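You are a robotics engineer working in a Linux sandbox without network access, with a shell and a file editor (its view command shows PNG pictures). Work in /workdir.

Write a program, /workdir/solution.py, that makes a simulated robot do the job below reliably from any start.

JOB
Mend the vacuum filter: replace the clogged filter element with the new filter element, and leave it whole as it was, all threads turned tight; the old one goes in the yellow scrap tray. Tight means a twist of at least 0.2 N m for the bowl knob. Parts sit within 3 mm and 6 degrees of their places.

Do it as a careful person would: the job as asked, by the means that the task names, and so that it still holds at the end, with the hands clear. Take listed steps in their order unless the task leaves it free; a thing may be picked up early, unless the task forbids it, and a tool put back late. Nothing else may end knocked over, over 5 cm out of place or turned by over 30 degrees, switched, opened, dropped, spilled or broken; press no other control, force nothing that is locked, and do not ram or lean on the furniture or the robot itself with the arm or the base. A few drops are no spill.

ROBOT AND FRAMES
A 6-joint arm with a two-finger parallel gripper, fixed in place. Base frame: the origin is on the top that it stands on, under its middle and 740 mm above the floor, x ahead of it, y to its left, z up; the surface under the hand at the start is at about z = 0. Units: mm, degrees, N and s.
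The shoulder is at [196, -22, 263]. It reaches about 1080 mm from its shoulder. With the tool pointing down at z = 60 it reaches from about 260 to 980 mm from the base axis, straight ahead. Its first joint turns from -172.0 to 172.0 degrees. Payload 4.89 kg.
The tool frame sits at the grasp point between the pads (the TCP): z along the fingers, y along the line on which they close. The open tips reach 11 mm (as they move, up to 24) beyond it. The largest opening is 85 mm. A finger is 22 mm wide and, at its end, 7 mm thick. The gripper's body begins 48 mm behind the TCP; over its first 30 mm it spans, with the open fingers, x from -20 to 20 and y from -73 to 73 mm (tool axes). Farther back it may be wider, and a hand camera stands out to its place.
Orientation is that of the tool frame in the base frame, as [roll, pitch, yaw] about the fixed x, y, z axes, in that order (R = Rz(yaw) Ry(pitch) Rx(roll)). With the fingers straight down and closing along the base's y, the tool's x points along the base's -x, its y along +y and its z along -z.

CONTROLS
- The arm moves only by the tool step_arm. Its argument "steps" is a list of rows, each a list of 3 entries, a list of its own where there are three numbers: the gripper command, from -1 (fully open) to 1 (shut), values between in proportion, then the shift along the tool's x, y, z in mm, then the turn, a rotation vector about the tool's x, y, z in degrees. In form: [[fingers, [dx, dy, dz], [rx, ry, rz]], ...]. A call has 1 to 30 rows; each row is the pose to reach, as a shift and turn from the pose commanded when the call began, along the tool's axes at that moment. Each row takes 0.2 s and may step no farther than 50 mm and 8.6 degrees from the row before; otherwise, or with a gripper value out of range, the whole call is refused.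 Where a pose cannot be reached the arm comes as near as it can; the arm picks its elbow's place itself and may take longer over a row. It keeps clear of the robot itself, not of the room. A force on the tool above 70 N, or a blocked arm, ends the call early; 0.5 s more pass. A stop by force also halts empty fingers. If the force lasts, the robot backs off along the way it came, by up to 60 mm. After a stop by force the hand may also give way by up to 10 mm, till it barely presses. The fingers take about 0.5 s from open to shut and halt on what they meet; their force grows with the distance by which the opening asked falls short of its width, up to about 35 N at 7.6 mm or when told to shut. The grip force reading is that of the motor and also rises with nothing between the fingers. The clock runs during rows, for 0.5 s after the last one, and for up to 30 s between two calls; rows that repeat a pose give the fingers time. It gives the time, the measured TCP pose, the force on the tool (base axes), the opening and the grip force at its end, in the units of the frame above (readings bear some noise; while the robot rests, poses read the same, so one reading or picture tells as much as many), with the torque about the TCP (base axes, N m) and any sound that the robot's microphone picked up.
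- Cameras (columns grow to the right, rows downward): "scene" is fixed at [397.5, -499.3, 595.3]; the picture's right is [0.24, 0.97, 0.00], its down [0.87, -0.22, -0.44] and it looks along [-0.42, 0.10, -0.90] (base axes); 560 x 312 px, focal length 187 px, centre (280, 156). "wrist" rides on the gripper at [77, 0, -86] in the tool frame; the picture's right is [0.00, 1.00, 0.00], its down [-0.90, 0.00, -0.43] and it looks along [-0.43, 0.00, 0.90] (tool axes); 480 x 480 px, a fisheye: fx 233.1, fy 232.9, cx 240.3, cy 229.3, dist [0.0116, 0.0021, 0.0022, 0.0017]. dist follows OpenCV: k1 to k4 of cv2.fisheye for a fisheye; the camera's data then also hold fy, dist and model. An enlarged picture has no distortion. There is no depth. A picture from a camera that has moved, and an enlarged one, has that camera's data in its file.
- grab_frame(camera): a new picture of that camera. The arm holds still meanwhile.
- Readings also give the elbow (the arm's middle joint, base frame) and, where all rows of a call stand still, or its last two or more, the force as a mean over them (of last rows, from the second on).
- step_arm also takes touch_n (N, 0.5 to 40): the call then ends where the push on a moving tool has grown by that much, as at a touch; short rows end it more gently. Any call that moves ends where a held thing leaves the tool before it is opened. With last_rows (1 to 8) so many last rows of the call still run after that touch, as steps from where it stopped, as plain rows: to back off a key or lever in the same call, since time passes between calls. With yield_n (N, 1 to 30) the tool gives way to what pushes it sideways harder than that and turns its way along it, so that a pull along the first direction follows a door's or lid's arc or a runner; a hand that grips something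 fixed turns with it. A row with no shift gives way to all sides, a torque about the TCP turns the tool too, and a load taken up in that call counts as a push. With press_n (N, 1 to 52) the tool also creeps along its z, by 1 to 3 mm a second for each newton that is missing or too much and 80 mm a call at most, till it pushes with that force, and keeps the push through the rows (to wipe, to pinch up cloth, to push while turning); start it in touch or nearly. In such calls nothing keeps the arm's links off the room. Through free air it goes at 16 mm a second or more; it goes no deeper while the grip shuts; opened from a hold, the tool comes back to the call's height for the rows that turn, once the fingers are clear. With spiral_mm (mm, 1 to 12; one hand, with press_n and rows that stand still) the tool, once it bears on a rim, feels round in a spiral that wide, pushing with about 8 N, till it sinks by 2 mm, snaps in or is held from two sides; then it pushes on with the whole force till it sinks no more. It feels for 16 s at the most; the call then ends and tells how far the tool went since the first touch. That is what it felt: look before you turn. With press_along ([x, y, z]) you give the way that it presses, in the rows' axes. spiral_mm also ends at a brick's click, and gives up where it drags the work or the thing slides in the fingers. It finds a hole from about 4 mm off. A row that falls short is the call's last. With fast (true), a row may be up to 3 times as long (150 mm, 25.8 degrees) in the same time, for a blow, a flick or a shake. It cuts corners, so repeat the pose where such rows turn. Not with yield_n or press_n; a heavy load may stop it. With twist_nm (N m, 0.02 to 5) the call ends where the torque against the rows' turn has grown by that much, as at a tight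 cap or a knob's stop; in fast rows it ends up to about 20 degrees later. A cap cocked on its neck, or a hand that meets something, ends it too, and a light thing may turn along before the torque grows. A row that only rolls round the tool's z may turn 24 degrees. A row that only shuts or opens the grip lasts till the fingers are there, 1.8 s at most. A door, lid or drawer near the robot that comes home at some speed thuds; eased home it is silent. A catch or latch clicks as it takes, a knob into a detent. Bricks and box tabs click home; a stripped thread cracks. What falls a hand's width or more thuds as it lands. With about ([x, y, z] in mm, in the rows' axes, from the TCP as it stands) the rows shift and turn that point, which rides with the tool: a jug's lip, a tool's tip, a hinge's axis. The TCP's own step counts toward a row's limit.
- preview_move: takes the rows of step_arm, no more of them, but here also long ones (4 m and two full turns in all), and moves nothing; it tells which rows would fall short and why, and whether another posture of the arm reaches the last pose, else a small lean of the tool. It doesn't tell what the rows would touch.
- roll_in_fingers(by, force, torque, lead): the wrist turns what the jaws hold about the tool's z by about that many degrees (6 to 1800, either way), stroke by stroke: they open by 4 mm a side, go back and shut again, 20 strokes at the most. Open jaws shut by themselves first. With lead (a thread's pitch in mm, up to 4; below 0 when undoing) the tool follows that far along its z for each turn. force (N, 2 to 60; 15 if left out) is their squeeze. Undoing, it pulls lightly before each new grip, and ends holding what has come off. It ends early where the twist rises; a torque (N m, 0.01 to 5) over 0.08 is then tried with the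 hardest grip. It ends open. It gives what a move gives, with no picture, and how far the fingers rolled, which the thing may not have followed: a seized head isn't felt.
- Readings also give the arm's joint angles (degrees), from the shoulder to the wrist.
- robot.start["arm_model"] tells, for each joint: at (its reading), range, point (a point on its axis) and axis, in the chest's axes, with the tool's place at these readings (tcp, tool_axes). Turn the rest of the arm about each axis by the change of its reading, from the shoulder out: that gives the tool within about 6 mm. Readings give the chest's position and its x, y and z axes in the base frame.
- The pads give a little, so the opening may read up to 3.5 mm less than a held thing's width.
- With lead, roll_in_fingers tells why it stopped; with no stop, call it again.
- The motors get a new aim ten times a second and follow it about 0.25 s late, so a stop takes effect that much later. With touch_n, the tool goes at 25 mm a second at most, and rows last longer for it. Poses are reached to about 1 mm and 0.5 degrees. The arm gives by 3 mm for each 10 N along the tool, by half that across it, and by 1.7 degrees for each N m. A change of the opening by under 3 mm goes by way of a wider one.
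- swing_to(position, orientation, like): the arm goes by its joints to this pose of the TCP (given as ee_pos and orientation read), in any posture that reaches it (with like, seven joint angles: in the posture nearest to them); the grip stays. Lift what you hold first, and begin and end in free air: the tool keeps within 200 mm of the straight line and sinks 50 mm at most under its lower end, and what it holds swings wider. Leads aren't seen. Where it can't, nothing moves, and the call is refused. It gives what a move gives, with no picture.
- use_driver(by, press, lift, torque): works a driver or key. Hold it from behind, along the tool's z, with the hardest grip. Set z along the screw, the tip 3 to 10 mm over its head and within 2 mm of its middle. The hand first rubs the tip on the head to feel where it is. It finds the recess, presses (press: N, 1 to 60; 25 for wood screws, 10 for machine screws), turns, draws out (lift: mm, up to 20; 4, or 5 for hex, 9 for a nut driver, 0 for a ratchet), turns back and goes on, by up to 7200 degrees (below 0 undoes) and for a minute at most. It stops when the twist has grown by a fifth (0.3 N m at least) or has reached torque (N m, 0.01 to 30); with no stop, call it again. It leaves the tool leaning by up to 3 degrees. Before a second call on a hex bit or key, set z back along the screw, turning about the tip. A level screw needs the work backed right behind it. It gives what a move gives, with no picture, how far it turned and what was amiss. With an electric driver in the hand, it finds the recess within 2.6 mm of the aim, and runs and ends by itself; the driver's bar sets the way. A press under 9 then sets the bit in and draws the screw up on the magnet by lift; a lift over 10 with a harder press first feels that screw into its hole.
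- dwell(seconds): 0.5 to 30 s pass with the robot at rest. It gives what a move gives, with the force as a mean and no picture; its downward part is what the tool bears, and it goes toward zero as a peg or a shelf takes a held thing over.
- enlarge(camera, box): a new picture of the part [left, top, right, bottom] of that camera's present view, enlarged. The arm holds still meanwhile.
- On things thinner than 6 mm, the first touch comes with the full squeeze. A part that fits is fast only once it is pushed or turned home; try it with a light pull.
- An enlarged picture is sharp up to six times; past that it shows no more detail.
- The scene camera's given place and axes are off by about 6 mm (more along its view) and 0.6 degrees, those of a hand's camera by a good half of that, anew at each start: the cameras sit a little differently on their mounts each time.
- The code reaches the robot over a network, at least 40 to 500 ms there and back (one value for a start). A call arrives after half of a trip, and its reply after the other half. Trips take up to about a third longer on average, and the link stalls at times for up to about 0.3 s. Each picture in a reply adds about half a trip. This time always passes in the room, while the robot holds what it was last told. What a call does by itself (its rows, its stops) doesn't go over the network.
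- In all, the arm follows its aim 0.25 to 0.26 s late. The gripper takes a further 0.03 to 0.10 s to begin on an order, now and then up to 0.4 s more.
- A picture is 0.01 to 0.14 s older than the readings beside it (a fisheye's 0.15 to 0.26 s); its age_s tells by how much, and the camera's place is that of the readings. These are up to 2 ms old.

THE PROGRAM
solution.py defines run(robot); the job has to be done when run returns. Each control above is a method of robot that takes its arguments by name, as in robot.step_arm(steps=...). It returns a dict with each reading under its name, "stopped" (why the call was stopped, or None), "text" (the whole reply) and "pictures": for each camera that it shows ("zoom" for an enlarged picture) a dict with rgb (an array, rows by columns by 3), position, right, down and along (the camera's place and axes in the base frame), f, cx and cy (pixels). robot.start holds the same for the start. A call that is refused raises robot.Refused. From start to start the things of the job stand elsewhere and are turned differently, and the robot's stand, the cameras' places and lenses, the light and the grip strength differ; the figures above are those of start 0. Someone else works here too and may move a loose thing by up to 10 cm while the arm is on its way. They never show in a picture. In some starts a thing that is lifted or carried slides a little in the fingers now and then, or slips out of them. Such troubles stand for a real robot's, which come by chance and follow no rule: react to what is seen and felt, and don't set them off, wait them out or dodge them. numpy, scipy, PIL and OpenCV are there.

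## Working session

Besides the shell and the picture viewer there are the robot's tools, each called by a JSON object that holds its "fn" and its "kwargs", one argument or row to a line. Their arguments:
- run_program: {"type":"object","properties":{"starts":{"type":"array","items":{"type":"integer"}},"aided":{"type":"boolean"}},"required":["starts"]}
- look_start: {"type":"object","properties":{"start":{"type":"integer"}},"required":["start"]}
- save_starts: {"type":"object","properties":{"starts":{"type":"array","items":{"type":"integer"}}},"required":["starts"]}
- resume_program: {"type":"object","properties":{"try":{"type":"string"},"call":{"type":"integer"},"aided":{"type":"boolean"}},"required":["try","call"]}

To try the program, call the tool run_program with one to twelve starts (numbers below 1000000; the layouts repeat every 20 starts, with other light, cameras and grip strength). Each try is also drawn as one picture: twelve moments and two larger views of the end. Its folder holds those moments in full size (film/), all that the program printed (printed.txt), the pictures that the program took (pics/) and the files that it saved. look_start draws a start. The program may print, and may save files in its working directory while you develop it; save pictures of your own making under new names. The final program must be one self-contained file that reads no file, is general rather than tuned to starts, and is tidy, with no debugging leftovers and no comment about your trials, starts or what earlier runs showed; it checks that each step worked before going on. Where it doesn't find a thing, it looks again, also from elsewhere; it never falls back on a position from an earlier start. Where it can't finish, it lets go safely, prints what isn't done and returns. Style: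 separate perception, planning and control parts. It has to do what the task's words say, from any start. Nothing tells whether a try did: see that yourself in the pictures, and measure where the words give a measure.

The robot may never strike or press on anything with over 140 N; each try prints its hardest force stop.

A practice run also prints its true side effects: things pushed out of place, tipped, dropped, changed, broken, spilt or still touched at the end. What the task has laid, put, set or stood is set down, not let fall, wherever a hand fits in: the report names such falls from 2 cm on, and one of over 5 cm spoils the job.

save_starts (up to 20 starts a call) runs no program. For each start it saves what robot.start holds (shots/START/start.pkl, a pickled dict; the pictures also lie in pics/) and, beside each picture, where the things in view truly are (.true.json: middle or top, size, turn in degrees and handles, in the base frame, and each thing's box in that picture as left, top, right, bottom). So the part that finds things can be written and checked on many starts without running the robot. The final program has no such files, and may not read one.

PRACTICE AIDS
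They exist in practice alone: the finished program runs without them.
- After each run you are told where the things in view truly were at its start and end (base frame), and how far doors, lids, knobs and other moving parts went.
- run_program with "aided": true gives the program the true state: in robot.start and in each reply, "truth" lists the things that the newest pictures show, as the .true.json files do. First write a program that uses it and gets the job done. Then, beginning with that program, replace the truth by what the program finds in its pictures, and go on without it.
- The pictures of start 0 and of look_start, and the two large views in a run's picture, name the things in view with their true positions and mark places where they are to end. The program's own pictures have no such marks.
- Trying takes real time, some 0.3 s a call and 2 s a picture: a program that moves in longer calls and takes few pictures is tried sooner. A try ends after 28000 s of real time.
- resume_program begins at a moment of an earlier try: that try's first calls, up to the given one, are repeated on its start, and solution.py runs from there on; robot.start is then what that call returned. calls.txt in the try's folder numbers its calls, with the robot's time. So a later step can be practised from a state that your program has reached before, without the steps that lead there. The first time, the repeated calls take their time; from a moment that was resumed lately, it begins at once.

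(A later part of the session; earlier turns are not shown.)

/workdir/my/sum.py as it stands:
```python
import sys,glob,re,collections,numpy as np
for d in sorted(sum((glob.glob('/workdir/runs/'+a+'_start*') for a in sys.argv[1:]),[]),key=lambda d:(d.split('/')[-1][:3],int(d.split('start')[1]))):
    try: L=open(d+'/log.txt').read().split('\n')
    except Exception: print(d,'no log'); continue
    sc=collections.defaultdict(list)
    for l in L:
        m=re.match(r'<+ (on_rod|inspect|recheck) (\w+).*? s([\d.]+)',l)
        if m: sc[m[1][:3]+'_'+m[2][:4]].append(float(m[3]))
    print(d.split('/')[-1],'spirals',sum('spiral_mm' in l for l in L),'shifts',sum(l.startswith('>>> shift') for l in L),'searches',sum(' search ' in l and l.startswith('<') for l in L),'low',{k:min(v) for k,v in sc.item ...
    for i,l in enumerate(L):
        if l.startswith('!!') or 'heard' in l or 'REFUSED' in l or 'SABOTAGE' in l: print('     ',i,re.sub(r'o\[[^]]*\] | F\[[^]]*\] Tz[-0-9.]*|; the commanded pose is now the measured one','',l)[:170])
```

{"fn": "run_program", "kwargs": {
  "starts": [2,7,11,18],
  "aided": true
}}

```text
start 2: the program ran to its end; ended at 717 s after 230 calls; force stops 0; side effects: none; picture: runs/017_start2/film.png
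truly, at the start (base frame, mm): filter head middle [436.0, -278.0, 72.0], turned -75.0 degrees; new filter element middle [367.0, -43.0, 34.0], turned -67.0 degrees; baffle plate middle [436.0, -278.0, 104.0], turned -75.0 degrees; filter bowl middle [436.0, -278.0, 78.0], turned -75.0 degrees; bowl knob middle [436.0, -278.0, 137.0], turned -75.0 degrees; clogged filter element middle [436.0, -278.0, 68.0], turned -75.0 degrees; yellow scrap tray top [676.0, -329.0, 4.0], turned -61.0 degrees
truly, at the end (base frame, mm): filter head middle [433.0, -277.0, 72.0], turned -77.0 degrees; new filter element middle [433.0, -277.0, 68.0], turned -75.0 degrees; baffle plate middle [433.0, -277.0, 104.0], turned -90.0 degrees; filter bowl middle [433.0, -277.0, 78.0], turned -65.0 degrees; sealing ring middle [433.0, -277.0, 122.0], turned -74.0 degrees; bowl knob middle [433.0, -277.0, 137.0], turned -99.0 degrees; clogged filter element middle [678.0, -330.0, 32.0], turned -67.0 degrees; yellow scrap tray top [676.0, -329.0, 4.0], turned -61.0 degrees; scrap tray middle [676.0, -329.0, 18.0], turned -61.0 degrees; filter parts tray middle [317.0, -16.0, 10.0], turned -53.0 degrees; filter leaflet middle [713.0, -5.0, 133.0], turned -39.0 degrees
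The filter has its new element, the knob is tight, and the old element is in the scrap tray.

start 7: the program ran to its end; ended at 681 s after 243 calls; force stops 0; side effects: none; picture: runs/017_start7/film.png
truly, at the start (base frame, mm): filter head middle [196.0, -518.0, 72.0], turned -117.0 degrees; new filter element middle [83.0, -351.0, 28.0], turned -19.0 degrees; baffle plate middle [196.0, -518.0, 104.0], turned -117.0 degrees; filter bowl middle [196.0, -518.0, 78.0], turned -117.0 degrees; bowl knob middle [196.0, -518.0, 137.0], turned -117.0 degrees; clogged filter element middle [196.0, -518.0, 68.0], turned -117.0 degrees; yellow scrap tray top [298.0, -730.0, 4.0], turned -97.0 degrees
truly, at the end (base frame, mm): filter head middle [196.0, -516.0, 72.0], turned -117.0 degrees; new filter element middle [197.0, -516.0, 68.0], turned -33.0 degrees; baffle plate middle [196.0, -516.0, 104.0], turned -145.0 degrees; filter bowl middle [197.0, -516.0, 78.0], turned -110.0 degrees; sealing ring middle [196.0, -516.0, 122.0], turned -110.0 degrees; bowl knob middle [196.0, -516.0, 137.0], turned 76.0 degrees; clogged filter element middle [298.0, -730.0, 32.0], turned -117.0 degrees; yellow scrap tray top [298.0, -730.0, 4.0], turned -97.0 degrees; scrap tray middle [298.0, -730.0, 18.0], turned -97.0 degrees; filter leaflet middle [510.0, -379.0, 133.0], turned -91.0 degrees; filter parts tray middle [269.0, -239.0, 10.0], turned -92.0 degrees
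The filter has its new element, the knob is tight, and the old element is in the scrap tray.

start 11: the program ran to its end; ended at 741 s after 254 calls; force stops 0; side effects: none; picture: runs/017_start11/film.png
truly, at the start (base frame, mm): filter head middle [111.0, -525.0, 72.0], turned -29.0 degrees; new filter element middle [277.0, -444.0, 28.0], turned -23.0 degrees; filter bowl middle [111.0, -525.0, 78.0], turned -29.0 degrees; clogged filter element middle [111.0, -525.0, 68.0], turned -29.0 degrees; yellow scrap tray top [225.0, -709.0, 4.0], turned -106.0 degrees
truly, at the end (base frame, mm): filter head middle [111.0, -524.0, 72.0], turned -29.0 degrees; new filter element middle [111.0, -524.0, 68.0], turned -108.0 degrees; baffle plate middle [112.0, -524.0, 104.0], turned -98.0 degrees; filter bowl middle [111.0, -524.0, 78.0], turned -74.0 degrees; sealing ring middle [111.0, -523.0, 122.0], turned -44.0 degrees; bowl knob middle [111.0, -524.0, 137.0], turned -43.0 degrees; clogged filter element middle [226.0, -709.0, 32.0], turned -19.0 degrees; yellow scrap tray top [225.0, -709.0, 4.0], turned -106.0 degrees; scrap tray middle [225.0, -709.0, 18.0], turned -106.0 degrees; filter parts tray middle [254.0, -257.0, 10.0], turned -81.0 degrees; filter leaflet middle [509.0, -479.0, 133.0], turned -89.0 degrees
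The filter has its new element, the knob is tight, and the old element is in the scrap tray.

start 18: the program ran to its end; ended at 678 s after 224 calls; force stops 0; side effects: none; picture: runs/017_start18/film.png
truly, at the start (base frame, mm): filter head middle [428.0, -149.0, 72.0], turned 163.0 degrees; new filter element middle [494.0, -312.0, 28.0], turned 30.0 degrees; baffle plate middle [428.0, -149.0, 104.0], turned 163.0 degrees; filter bowl middle [428.0, -149.0, 78.0], turned 163.0 degrees; sealing ring middle [428.0, -149.0, 122.0], turned 163.0 degrees; bowl knob middle [428.0, -149.0, 137.0], turned 163.0 degrees; clogged filter element middle [428.0, -149.0, 68.0], turned 163.0 degrees; yellow scrap tray top [195.0, -287.0, 4.0], turned -153.0 degrees
truly, at the end (base frame, mm): filter head middle [426.0, -145.0, 72.0], turned 161.0 degrees; new filter element middle [426.0, -145.0, 68.0], turned 32.0 degrees; baffle plate middle [426.0, -145.0, 104.0], turned 145.0 degrees; filter bowl middle [426.0, -145.0, 78.0], turned 154.0 degrees; sealing ring middle [426.0, -145.0, 122.0], turned 160.0 degrees; bowl knob middle [426.0, -145.0, 137.0], turned 109.0 degrees; clogged filter element middle [195.0, -288.0, 32.0], turned 112.0 degrees; yellow scrap tray top [195.0, -287.0, 4.0], turned -153.0 degrees; scrap tray middle [195.0, -287.0, 18.0], turned -153.0 degrees; filter parts tray middle [711.0, -249.0, 10.0], turned 148.0 degrees; filter leaflet middle [418.0, -548.0, 133.0], turned 175.0 degrees
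The filter has its new element, the knob is tight, and the old element is in the scrap tray.
```

```bash
cd /workdir && ls && wc -l src/*.py my/*.py && python3 my/sum.py 017 | head -120
```

```text
my
pics
runs
shots
solution.py
src
start0
    17 src/a_head.py
    53 src/b_geom.py
   149 src/c_parts.py
   308 src/d_see.py
    71 src/e_find.py
   349 src/f_plan.py
   178 src/g_arm.py
   206 src/h_look.py
   303 src/i_job.py
    37 my/P.py
  1617 my/all.py
    32 my/collect.py
    43 my/colstat.py
    85 my/dev.py
    39 my/dims.py
    15 my/ds.py
    16 my/held.py
    17 my/leantest.py
   109 my/lib0.py
    20 my/ortho.py
   195 my/proto.py
    19 my/rec.py
    12 my/sheet.py
    11 my/sum.py
    13 my/t.py
   237 my/tossdata.py
  4151 total
017_start2 spirals 3 shifts 0 searches 1 low {'on__bowl': 0.34, 'ins_bowl': 0.32, 'rec_bowl': 0.49} ['END 716.6 real 686']
017_start7 spirals 1 shifts 1 searches 1 low {'on__bowl': 0.29, 'ins_bowl': 0.35, 'rec_bowl': 0.41} ['END 681.0 real 650']
017_start11 spirals 2 shifts 0 searches 2 low {'on__bowl': 0.3, 'ins_bowl': 0.35, 'ins_baff': 0.0, 'rec_bowl': 0.46} ['END 741.3 real 714']
      186 !! 442.0 recheck Trouble('the baffle plate is no longer where it was') 
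017_start18 spirals 1 shifts 0 searches 1 low {'on__bowl': 0.32, 'ins_bowl': 0.36, 'rec_bowl': 0.41} ['END 678.1 real 638']
```

```bash
cd /workdir && cat src/a_head.py src/b_geom.py src/c_parts.py
```

```text
"""Replace the clogged element of the vacuum filter.

The filter is a stack on a threaded rod: element, baffle, bowl, sealing ring, knob.
The stack is taken off and parked on the bench, the old element is set in the scrap
tray, and the stack is rebuilt on the new element and tightened.

Lengths are in mm and angles in degrees, in the base frame unless stated otherwise.
"""
from dataclasses import dataclass, replace
from functools import partial
from itertools import combinations, product

import cv2
import numpy as np
from scipy import ndimage, optimize
from scipy.spatial.transform import Rotation


# ======================================================================================
# Geometry
# ======================================================================================

UP = np.array([0.0, 0.0, 1.0])


def heading(angle):
    """Horizontal unit vector at the given angle."""
    return np.array([np.cos(np.radians(angle)), np.sin(np.radians(angle))])


def bearing(vector):
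    return float(np.degrees(np.arctan2(vector[1], vector[0])))


def wrap(angle):
    return (angle + 180.0) % 360.0 - 180.0


def at(xy, z):
    return np.array([xy[0], xy[1], z], float)


def distance(a, b):
    """Horizontal distance between two points."""
    return float(np.hypot(a[0] - b[0], a[1] - b[1]))


def turn(rotvec):
    return Rotation.from_rotvec(rotvec, degrees=True).as_matrix()


def rotvec_of(matrix):
    return Rotation.from_matrix(matrix).as_rotvec(degrees=True)


def tool_down(yaw, lean=0.0):
    """Tool axes: fingers down, camera side towards yaw, wrist leaning to that side."""
    c, s = heading(yaw)
    return np.array([[c, s, 0.0], [s, -c, 0.0], [0.0, 0.0, -1.0]]) @ turn([0.0, -lean, 0.0])


def yaw_and_lean(axes):
    yaw = bearing(axes[:, 1]) + 90.0
    return yaw, float(np.degrees(np.arctan2(-axes[:2, 2] @ heading(yaw), -axes[2, 2])))


def tip_reach(gap):
    """How far the fingertips reach beyond the TCP; they swing forward on a linkage."""
    return 11.0 + 0.92 * (np.sqrt(57.15 ** 2 - (gap / 2.0 - 4.9) ** 2) - 43.04)



# ======================================================================================
# The parts
# ======================================================================================

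@dataclass(frozen=True)
class Colour:
    """Log red/green, log blue/green and log brightness, all relative to the bench mat."""
    middle: tuple
    spread: tuple

    def fit(self, colours):
        off = (colours - np.float32(self.middle)) / np.float32(self.spread)
        return np.exp(-0.5 * np.minimum((off ** 2).sum(-1), 6.0) ** 2)


MAT = Colour((0.02, 0.0, -0.2), (0.10, 0.07, 1.1))
BLACK = Colour((0.28, 0.13, -0.85), (0.17, 0.14, 0.75))
GLOSSY_BLACK = Colour((0.17, 0.07, -1.0), (0.28, 0.16, 0.70))
WHITE = Colour((0.29, 0.07, 0.2), (0.14, 0.11, 0.80))
BROWN = Colour((0.48, -0.14, -0.7), (0.17, 0.17, 0.90))
CLEAR = Colour((0.13, 0.125, 0.0), (0.13, 0.075, 0.70))
GREEN = Colour((-0.38, -0.14, -0.5), (0.24, 0.20, 1.0))
RED = Colour((1.35, 0.0, -0.5), (0.70, 0.35, 1.0))
BRASS = Colour((0.55, -0.75, -0.3), (0.35, 0.65, 1.4))
STEEL = Colour((0.22, 0.11, 0.3), (0.25, 0.18, 1.1))
YELLOW = Colour((0.56, -1.15, -0.1), (0.28, 0.65, 1.3))
BLUE = Colour((-0.35, 0.72, 0.0), (0.50, 0.36, 1.2))


@dataclass(frozen=True)
class Drum:
    """One cylindrical section of a part; heights count from the part's foot."""
    radius: float
    bottom: float
    top: float
    side: Colour
    face: Colour


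@dataclass(frozen=True)
class Part:
    name: str
    drums: tuple
    rims: tuple             # (radius, height) of the circles that show as edges
    seat: float             # height of its foot in the assembled filter
    hold: float             # height of the fingertips above its foot when held upright
    bore: float             # radius of its hole
    reversible: bool = False
    clear: bool = False
    rests: tuple = (0.0, 90.0, 180.0)   # tilts at which it can rest on the bench
    rights_from: float = 15.0           # tilt from which it safely settles on its foot

    @property
    def height(self):
        return self.drums[-1].top

    @property
    def radius(self):
        return max(drum.radius for drum in self.drums)

    @property
    def reach(self):
        """Radius of the ball round its centre that holds it."""
        return float(np.hypot(self.radius, self.height / 2.0))

    @property
    def perch(self):
        """Height of its foot when it is caught on the tip of the rod."""
        return ROD_TOP - (1.0 if self.bore else self.height - 3.0)

    def rest_near(self, tilt):
        return min(self.rests, key=lambda rest: abs(rest - tilt))

    def depth_below_centre(self, tilt):
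        """How far the lowest point lies under the centre when the axis is tilted."""
        c, s = heading(tilt)
        return max(drum.radius * abs(s) + (self.height / 2.0 - z) * c
                   for drum in self.drums for z in (drum.bottom, drum.top))


def element(name, pleats):
    drums = (Drum(20.2, 0.0, 4.0, GLOSSY_BLACK, BLACK), Drum(19.9, 4.0, 52.0, pleats, pleats),
             Drum(20.2, 52.0, 56.0, GLOSSY_BLACK, BLACK))
    return Part(name, drums, rims=((20.2, 0.0), (20.2, 56.0), (9.0, 0.0), (9.0, 56.0)),
                seat=40.0, hold=41.0, bore=9.0, reversible=True)


OLD_ELEMENT = element("clogged element", BROWN)
NEW_ELEMENT = element("new element", WHITE)
BAFFLE = Part("baffle plate", (Drum(21.7, 0.0, 3.8, GREEN, GREEN), Drum(8.9, 3.8, 15.0, GREEN, GREEN)),
              rims=((21.7, 0.4), (21.7, 3.8), (8.9, 3.8), (8.9, 14.6), (4.5, 0.3), (4.5, 14.6)),
              seat=96.0, hold=6.5, bore=4.7, rests=(0.0, 156.0, 180.0), rights_from=68.0)
BOWL = Part("bowl", (Drum(28.4, 0.0, 76.0, CLEAR, CLEAR),),
            rims=((28.4, 0.4), (28.4, 74.8)), seat=40.0, hold=48.0, bore=0.0, clear=True)
RING = Part("sealing ring", (Drum(13.0, 0.0, 12.0, RED, RED),),
            rims=((13.0, 0.3), (13.0, 11.7), (4.4, 0.3), (4.4, 11.7)),
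            seat=116.0, hold=2.0, bore=4.7, reversible=True, rights_from=35.0)
KNOB = Part("knob", (Drum(8.5, 0.0, 5.4, BRASS, BRASS), Drum(16.5, 5.4, 18.0, GLOSSY_BLACK, BLACK)),
            rims=((8.5, 0.0), (16.5, 5.4), (16.5, 17.8), (4.4, 0.0), (4.9, 18.0)),
            seat=128.0, hold=3.0, bore=4.7)
ROD_END = Part("rod", (Drum(3.95, 0.0, 12.6, STEEL, STEEL), Drum(3.0, 12.6, 14.0, STEEL, STEEL)),
               rims=((3.95, 12.6), (3.0, 14.0)), seat=130.0, hold=0.0, bore=0.0)

ROD_TOP = ROD_END.seat + ROD_END.height
THREAD_PITCH = 1.25
THREAD_START = 135.5        # height of the knob's foot where it meets the thread
PLATE_SIZE, PLATE_TOP = np.array([150.0, 100.0]), 10.0
BODY_SIZE, BODY_TOP = np.array([84.0, 84.0]), 40.0
FITTING_SPAN = 120.0
TRAY_SIZE, TRAY_TOP, TRAY_FLOOR = np.array([150.0, 120.0]), 35.0, 4.0


@dataclass
class Footprint:
    """Middle of a thing on the bench, and the direction of its long side."""
    xy: np.ndarray
    yaw: float

    def point(self, along, across):
        return self.xy + along * heading(self.yaw) + across * heading(self.yaw + 90.0)

    def covers(self, xy, size):
        offset = xy[:2] - self.xy
        return bool((np.abs([offset @ heading(self.yaw), offset @ heading(self.yaw + 90.0)]) < size / 2.0).all())


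@dataclass
class Pose:
    """Where a part is: its centre, and its axis from the foot to the top."""
    centre: np.ndarray
    axis: np.ndarray
    score: float = 0.0      # how well it suits the views that it was measured in
    views: tuple = ()

    @property
    def tilt(self):
        return float(np.degrees(np.arccos(np.clip(self.axis[2], -1.0, 1.0))))

    @property
    def axes(self):
        first = np.cross(self.axis, UP if abs(self.axis[2]) < 0.9 else [1.0, 0.0, 0.0])
        first /= np.linalg.norm(first)
        return np.stack([first, np.cross(self.axis, first), self.axis], axis=1)


def standing(part, xy, foot):
    return Pose(at(xy, foot + part.height / 2.0), UP)
```

```bash
cd /workdir && cat src/d_see.py src/e_find.py
```

```text
# ======================================================================================
# Perception: pictures
# ======================================================================================

USUAL_MAT = np.array([-0.33, -0.17, 4.5])


def log_colours(rgb, blur):
    logs = np.log(cv2.GaussianBlur(rgb.astype(np.float32), (0, 0), blur) + 6.0)
    return np.dstack([logs[..., 0] - logs[..., 1], logs[..., 2] - logs[..., 1], logs.mean(axis=2)])


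def mat_colour(rgb, otherwise):
    """Colour of the green bench mat, the reference that takes out the light's cast."""
    colours = log_colours(rgb, 1.0).reshape(-1, 3)
    green = (np.abs(colours - USUAL_MAT) < [0.19, 0.19, 1.0]).all(axis=1)
    return np.median(colours[green], axis=0) if green.mean() > 0.02 else otherwise


def sample(image, pixels):
    """Interpolated values of an image at an array of pixel positions; zero outside."""
    flat = np.float32(pixels).reshape(-1, 2)
    padded = np.vstack([flat, np.zeros((-len(flat) % 1024, 2), np.float32)]).reshape(-1, 1024, 2)
    values = cv2.remap(image, padded, None, cv2.INTER_LINEAR)
    return values.reshape(-1, *image.shape[2:])[:len(flat)].reshape(*pixels.shape[:-1], *image.shape[2:])


def camera_axes(picture):
    return turn(rotvec_of(np.stack([picture["right"], picture["down"], picture["along"]], axis=1)))


class Lens:
    """Place and projection of a camera."""

    def __init__(self, picture, eye, axes):
        self.eye, self.axes = np.array(eye, float), axes
        self.focal = np.array([picture["f"], picture.get("fy", picture["f"])], float)
        self.middle = np.array([picture["cx"], picture["cy"]], float) - 0.5
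        self.bend = picture["dist"] if picture.get("model") == "fisheye" else None
        self.size = np.array(picture["rgb"].shape[1::-1])

    def project(self, points):
        local = (np.asarray(points, float) - self.eye) @ self.axes
        if self.bend is None:
            return self.middle + self.focal * local[..., :2] / np.maximum(local[..., 2:], 1e-3)
        off = np.hypot(local[..., :1], local[..., 1:2]) + 1e-9
        angle = np.arctan2(off, local[..., 2:])
        bent = angle * np.polyval([*self.bend[::-1], 1.0], angle ** 2)
        return self.middle + self.focal * bent * local[..., :2] / off

    def scale(self, point):
        """Pixels per mm at a point."""
        return float(self.focal[0] / np.linalg.norm(point - self.eye))

    def shows(self, pixels, margin=2.0):
        return ((pixels > margin) & (pixels < self.size - 1 - margin)).all(axis=-1)


class View(Lens):
    """A picture, with its colours and edges."""

    EDGE_CHANNELS = np.float32([[0.33, 0.34, 0.33], [2.0, -2.0, 0.0], [0.0, -3.0, 3.0]])

    def __init__(self, picture, eye, axes, mat):
        super().__init__(picture, eye, axes)
        self.rgb, self.mat = picture["rgb"], np.float32(mat)
        self.colours = log_colours(self.rgb, 0.8) - self.mat
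        self._edges = {}

    def edges(self, blur):
        """Structure tensor of the colour steps, as a share of the brightness round them."""
        blur = round(max(blur, 1.0) * 2.0) / 2.0
        if blur not in self._edges:
            balanced = self.rgb * np.exp(-np.float32([self.mat[0], 0.0, self.mat[1]]))
            smooth = cv2.GaussianBlur(balanced @ self.EDGE_CHANNELS.T, (0, 0), blur)
            gain = 2.5 * np.hypot(blur, 1.2) / (cv2.GaussianBlur(smooth[..., 0], (0, 0), 12.0) + 6.0)
            dy, dx = (slope * gain[..., None] for slope in np.gradient(smooth, axis=(0, 1)))
            self._edges[blur] = np.float32(np.dstack([(dx * dx).sum(2), (dx * dy).sum(2), (dy * dy).sum(2)]))
        return self._edges[blur]

    def steps(self, pixels, normals, blur):
        """Height of the colour step along the normals, and at right angles to them."""
        xx, xy, yy = np.moveaxis(sample(self.edges(blur), pixels), -1, 0)
        nx, ny = np.float32(normals[..., 0]), np.float32(normals[..., 1])
        across = np.maximum(xx * nx * nx + 2.0 * xy * nx * ny + yy * ny * ny, 0.0)
        return np.sqrt(across), np.sqrt(np.maximum(xx + yy - across, 0.0))


# ======================================================================================
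# Perception: matching a part's shape to pictures
# ======================================================================================

FAINT, GLIMPSED, RECOGNISED, CERTAIN = 0.13, 0.24, 0.32, 0.45     # grades of likeness


def disc_points(pose, radius, count):
    """Points spread evenly over a disc round a pose's centre, square to its axis."""
    index = np.arange(count) + 0.5
    return pose.centre + (radius * np.sqrt(index / count) * heading(137.5 * index)).T @ pose.axes[:, :2].T


def first_hits(part, eye, rays):
    """Where rays in the part's own axes meet it: distance, and the colour found there."""
    nearest = np.full(len(rays), np.inf)
    colours = np.full(len(rays), None, object)
    flat = np.maximum((rays[:, :2] ** 2).sum(1), 1e-12)
    closest = -(rays[:, :2] @ eye[:2]) / flat
    climb = np.where(np.abs(rays[:, 2]) < 1e-9, 1e-9, rays[:, 2])
    for drum in part.drums:
        inside = closest ** 2 - (eye[:2] @ eye[:2] - drum.radius ** 2) / flat
        half = np.sqrt(np.maximum(inside, 0.0))
        ends = np.sort([(drum.bottom - eye[2]) / climb, (drum.top - eye[2]) / climb], axis=0)
        enter, leave = np.maximum(closest - half, ends[0]), np.minimum(closest + half, ends[1])
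        hit = (inside > 0.0) & (enter < leave) & (enter < nearest)
        nearest[hit] = enter[hit]
        colours[hit] = np.where(ends[0] > closest - half, drum.face, drum.side)[hit]
    return nearest, colours


def outline(part, pose, eye, spacing):
    """Points and directions of the edges that a part shows to an eye."""
    axes, foot = pose.axes, pose.centre - pose.axis * part.height / 2.0
    eye = axes.T @ (eye - foot)
    points, tangents = [], []
    for radius, z in part.rims:
        c, s = heading(np.linspace(0.0, 360.0, max(10, int(6.3 * radius / spacing)), endpoint=False))
        points.append(np.stack([radius * c, radius * s, np.full_like(c, z)], axis=1))
        tangents.append(np.stack([-s, c, np.zeros_like(c)], axis=1))
    for drum in part.drums:
        if np.hypot(*eye[:2]) > 1.3 * drum.radius and drum.top - drum.bottom > 5.0:
            half = np.degrees(np.arccos(drum.radius / np.hypot(*eye[:2])))
            heights = np.arange(drum.bottom + spacing / 2.0, drum.top, spacing)
            for angle in (bearing(eye) - half, bearing(eye) + half):
                points.append(np.array([at(drum.radius * heading(angle), z) for z in heights]).reshape(-1, 3))
                tangents.append(np.tile(UP, (len(heights), 1)))
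    points, tangents = np.vstack(points), np.vstack(tangents)
    ranges = np.linalg.norm(points - eye, axis=1)
    seen = part.clear | (first_hits(part, eye, (points - eye) / ranges[:, None])[0] > ranges - 0.7)
    return foot + points[seen] @ axes.T, tangents[seen] @ axes.T


def surface(part, pose, eye):
    """Points spread over the visible surface, grouped by their colour."""
    axes, foot = pose.axes, pose.centre - pose.axis * part.height / 2.0
    eye = axes.T @ (eye - foot)
    sight = Pose(UP * part.height / 2.0, UP * part.height / 2.0 - eye)
    sight.axis = sight.axis / np.linalg.norm(sight.axis)
    rays = disc_points(sight, part.reach, 110) - eye
    ranges, colours = first_hits(part, eye, rays)
    hit = np.isfinite(ranges)
    points, colours = eye + rays[hit] * ranges[hit, None], colours[hit]
    solid = np.hypot(points[:, 0], points[:, 1]) > part.bore
    return {colour: foot + points[solid & (colours == colour)] @ axes.T for colour in set(colours[solid])}


def edge_normals(view, points, tangents):
    along = view.project(points + 0.1 * tangents) - view.project(points)
    length = np.linalg.norm(along, axis=1, keepdims=True) + 1e-9
    return along[:, ::-1] * [-1.0, 1.0] / length, length[:, 0] / (0.1 * view.scale(points.mean(0)))


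def shifted_pixels(view, points, shifts):
    """Pixels of the points under each of many small shifts."""
    base = view.project(points)
    slopes = np.stack([view.project(points + step) - base for step in np.eye(3)])
    return np.float32(base + np.tensordot(shifts, slopes, 1))


def likeness(view, part, pose, shifts=np.zeros((1, 3)), slack=0.5):
    """How well edges and colours in the view agree with a pose (0 to 1), for each shift."""
    points, tangents = outline(part, pose, view.eye, max(2.0, part.radius / 5.0))
    normals, lengths = edge_normals(view, points, tangents)
    across, along = view.steps(shifted_pixels(view, points, shifts), normals, slack * view.scale(pose.centre))
    faintest = 0.05 if part.clear else 0.12
    edges = (np.maximum(across - along, 0.0) / (across + faintest)) @ lengths / lengths.sum()
    fits, weights = [], []
    for colour, spots in surface(part, pose, view.eye).items():
        fits.append(colour.fit(sample(view.colours, shifted_pixels(view, spots, shifts))).mean(axis=1))
        weights.append(np.sqrt(len(spots)))
    return edges * np.average(np.array(fits) + 0.1, axis=0, weights=weights) / 1.1 if fits else 0.0 * edges


def edge_offsets(view, part, pose, reach):
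    """Outline points, their normals in the picture, and how far off the nearest edge lies."""
    points, tangents = outline(part, pose, view.eye, 1.2)
    normals, lengths = edge_normals(view, points, tangents)
    scale = view.scale(pose.centre)
    pixels = view.project(points)
    offsets = np.linspace(-1.0, 1.0, 25) * max(reach * scale, 2.0)
    across, along = view.steps(pixels[:, None] + offsets[:, None] * normals[:, None], normals[:, None],
                               0.25 * scale)
    strength = np.maximum(across - along, 0.0)
    peak = (across[:, 1:-1] >= across[:, :-2]) & (across[:, 1:-1] > across[:, 2:])
    merit = strength / (strength + 0.1) * np.exp(-0.7 * (offsets / offsets[-1]) ** 2)
    best = (merit[:, 1:-1] * peak).argmax(axis=1) + 1
    rows = np.arange(len(points))
    left, middle, right = (across[rows, best + i] for i in (-1, 0, 1))
    fine = np.clip(0.5 * (left - right) / np.minimum(left - 2.0 * middle + right, -1e-9), -0.5, 0.5)
    weights = merit[rows, best] * peak[rows, best - 1] * lengths * view.shows(pixels)
    return points, normals / scale, (offsets[best] + fine * (offsets[1] - offsets[0])) / scale, weights


def refine(views, part, prior, give=(5.0, 5.0, 1.5), sway=2.0, reach=2.5):
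    """Fit a pose to the edges. Give (mm) and sway (degrees) tell how far the prior may be off."""
    pose, total = Pose(prior.centre, prior.axis), np.zeros(6)
    stiffness = np.diag(1.0 / np.r_[give, np.radians(np.broadcast_to(sway, 3))] ** 2)
    for search in np.geomspace(reach, 0.8, 6):
        normal, pull = stiffness.copy(), -stiffness @ total
        for view in views:
            points, normals, offsets, weights = edge_offsets(view, part, pose, search)
            moves = [*np.eye(3), *(np.cross(axis, points - pose.centre) for axis in np.eye(3))]
            base = view.project(points)
            slopes = np.stack([((view.project(points + 0.01 * move) - base) * normals).sum(1) / 0.01
                               for move in moves], axis=1)
            noise = 0.5 + 2.0 / view.scale(pose.centre)
            weights = weights / (1.0 + (offsets / (0.4 * search)) ** 2) / noise ** 2
            normal += slopes.T @ (slopes * weights[:, None])
            pull += slopes.T @ (offsets * weights)
        total += np.linalg.solve(normal, pull)
        pose = Pose(prior.centre + total[:3], turn(np.degrees(total[3:])) @ prior.axis)
    return Pose(pose.centre, pose.axis, float(np.mean([likeness(view, part, pose)[0] for view in views])), tuple(views))


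def best_of(poses):
    return max(poses, key=lambda pose: pose.score)


def best_shift(view, part, pose, span):
    """The pose, moved level by up to span to where it suits the view best."""
    step = max(min(part.radius / 8.0, 2.5), 0.6)
    ticks = np.arange(-round(span / step), round(span / step) + 1) * step
    shifts = np.array([(x, y, 0.0) for x in ticks for y in ticks if np.hypot(x, y) <= span + 1.0])
    scores = likeness(view, part, pose, shifts, 0.5 * step)
    return Pose(pose.centre + shifts[scores.argmax()], pose.axis, float(scores.max()))


def settle(views, part, guess, give):
    """Refine a resting pose whose height is known to within give."""
    sway = (2.0, 2.0, 20.0) if part.rest_near(guess.tilt) % 180.0 else 1.0
    return refine(views, part, guess, (5.0, 5.0, give), sway, reach=min(1.0 + part.radius / 8.0, 3.5))


def confirm(views, part, expected, span, give=1.5):
    """Pose of a part that should rest as expected, within span of the expected place."""
    return settle(views, part, best_shift(views[-1], part, expected, span), give)


def resting_poses(part, xy, floor, tilt):
    around = 180 if tilt == 90.0 and (part.reversible or part.clear) else 360
    for direction in range(0, around, 12 if tilt == 90.0 else 45) if tilt % 180.0 else [0.0]:
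        c, s = heading(tilt)
        yield Pose(at(xy, floor + part.depth_below_centre(tilt)), at(s * heading(direction), c))


def closed_end_first(views, part, pose):
    """Point a clear bowl's axis at its closed end: two walls tint the view more than one."""
    evidence = 0.0
    for view in views:
        for sign in (1.0, -1.0):
            end, other = (pose.centre + side * (part.height / 2.0 - 1.0) * pose.axis for side in (sign, -sign))
            rays = disc_points(Pose(end, pose.axis), 0.8 * part.radius, 150) - view.eye
            beyond = view.eye + rays * ((other - view.eye) @ pose.axis / (rays @ pose.axis))[:, None]
            rays = rays[np.linalg.norm(beyond - other, axis=1) > part.radius]
            if len(rays):
                tint = np.median(sample(view.colours, view.project(view.eye + rays))[:, 1])
                area = np.sum(np.abs(rays @ pose.axis) / np.linalg.norm(rays, axis=1))
                evidence += sign * area * np.clip(tint - 0.107, -0.025, 0.025)
    return Pose(pose.centre, pose.axis if evidence >= 0.0 else -pose.axis, pose.score)


def recognise(views, part, xy, floor, span, give=1.5):
    """Best pose of a part that rests in any way at about the given height, within span of xy."""
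    found = []
    for tilt in [tilt for tilt in part.rests if tilt <= 90.0 or not (part.reversible or part.clear)]:
        guesses = [best_shift(views[-1], part, pose, span) for pose in resting_poses(part, xy, floor, tilt)]
        for guess in sorted(guesses, key=lambda pose: -pose.score)[:3]:
            guess = closed_end_first(views, part, guess) if part.clear else guess
            found.append(settle(views, part, guess, give))
    return best_of(found)


def recognise_resting(views, part, xy, floors):
    """Best pose of a part near xy, set exactly on one of the floors if it is close to it."""
    pose = best_of(recognise(views, part, xy, floor, 14.0, give=3.0) for floor in floors)
    lowest = pose.centre[2] - part.depth_below_centre(part.rest_near(pose.tilt))
    off = min((lowest - floor for floor in floors), key=abs)
    return settle(views, part, Pose(pose.centre - off * UP, pose.axis), 0.3) if abs(off) < 3.5 else pose


def solve_mount(sightings, height):
    """Correction of the hand camera's mount, from several sightings of one fixed point.

    Each sighting is an uncorrected lens and the place where that lens saw the point.
    """
    def misses(values):
        result = [values[:3] / 3.0, values[3:6] / 0.3]
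        for lens, seen in sightings:
            local = lens.axes.T @ (seen - lens.eye)
            miss = lens.eye + lens.axes @ (values[:3] + turn(values[3:6]) @ local) - at(values[6:], height)
            ray = (seen - lens.eye) / np.linalg.norm(local)
            result.append((miss - 0.92 * (miss @ ray) * ray) / (np.linalg.norm(local) / 1000.0))
        return np.concatenate(result)

    start = np.r_[np.zeros(6), np.mean([seen[:2] for _, seen in sightings], axis=0)]
    values = optimize.least_squares(misses, start, loss="soft_l1", f_scale=2.0).x
    return values[:6], values[6:], float(np.abs(misses(values)[6:]).max())


# ======================================================================================
# Perception: finding things in wide pictures
# ======================================================================================

CELL = 3.0
GRID = np.stack(np.meshgrid(np.arange(-300.0, 960.0, CELL), np.arange(-960.0, 960.0, CELL), indexing="ij"), -1)


def colours_at(view, points):
    """Colours that a view shows at the points, and whether it shows them at all."""
    pixels = view.project(points)
    return sample(view.colours, pixels), view.shows(pixels)


def colours_on_level(view, z):
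    return colours_at(view, np.dstack([GRID, np.full(GRID.shape[:2], z)]))


def over_mat(view, points):
    """Which points the view sees bare mat behind; nothing can stand in those places."""
    colours, shown = colours_at(view, points)
    return shown & (MAT.fit(colours) > 0.3)


def on_mat(view, xy, radius):
    """Share of a circle round xy that shows bare mat."""
    return over_mat(view, np.array([at(xy + radius * heading(angle), 0.0) for angle in range(0, 360, 10)])).mean()


def patches(view, colour, z, least):
    """Bench positions of the connected patches of a colour that cover at least an area."""
    colours, shown = colours_on_level(view, z)
    labels, _ = ndimage.label(shown & (colour.fit(colours) > 0.3))
    areas = np.bincount(labels.ravel()) * CELL ** 2
    return [GRID[labels == label] for label in np.argsort(-areas)[:40] if label and areas[label] >= least]


def find_tray(view, tolerance=22.0):
    """The yellow tray, by the outline of its rim."""
    for patch in patches(view, YELLOW, TRAY_TOP - 3.0, 0.4 * np.prod(TRAY_SIZE)):
        centre, size, angle = cv2.minAreaRect(np.float32(patch))
        if np.abs(np.sort(size)[::-1] - TRAY_SIZE).max() < tolerance and on_mat(view, centre, 125.0) > 0.2:
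            return Footprint(np.array(centre), angle + (0.0 if size[0] > size[1] else 90.0))
    return None


def find_head(view):
    """The filter head, by its two blue hose fittings."""
    spots = [patch.mean(axis=0) for patch in patches(view, BLUE, 25.0, 25.0)]
    pairs = [Footprint((one + two) / 2.0, bearing(one - two)) for one, two in combinations(spots, 2)
             if abs(distance(one, two) - FITTING_SPAN) < 12.0]
    pairs = [pair for pair in pairs if on_mat(view, pair.xy, 105.0) > 0.35 > on_mat(view, pair.xy, 45.0)]
    return max(pairs, key=lambda pair: on_mat(view, pair.xy, 105.0), default=None)


def candidates(view, part):
    """Places where a blob of the part's colours and size stands out, each with a merit."""
    colours, shown = colours_on_level(view, min(part.height, 2.0 * part.radius) * 0.7)
    not_mat = 1.0 - 0.8 * MAT.fit(colours)
    fits = [colour.fit(colours) for colour in {c for drum in part.drums for c in (drum.side, drum.face)}]
    size = max(part.radius, 0.4 * part.height) / CELL
    contrast = np.zeros(shown.shape)
    for fit in [*fits, np.max(fits, axis=0)]:
        match = np.float32(np.where(shown, fit * not_mat, 0.5))
        inner, outer = (cv2.GaussianBlur(match, (0, 0), share * size) for share in (0.6, 1.5))
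        contrast = np.maximum(contrast, (inner - outer) * ndimage.binary_erosion(shown, iterations=3))
    peaks = (contrast == ndimage.maximum_filter(contrast, int(2.0 * size) + 3)) & (contrast > 0.12)
    return [(merit * (0.3 + on_mat(view, xy, 45.0) + on_mat(view, xy, 150.0)), xy)
            for merit, xy in zip(contrast[peaks], GRID[peaks])]
```

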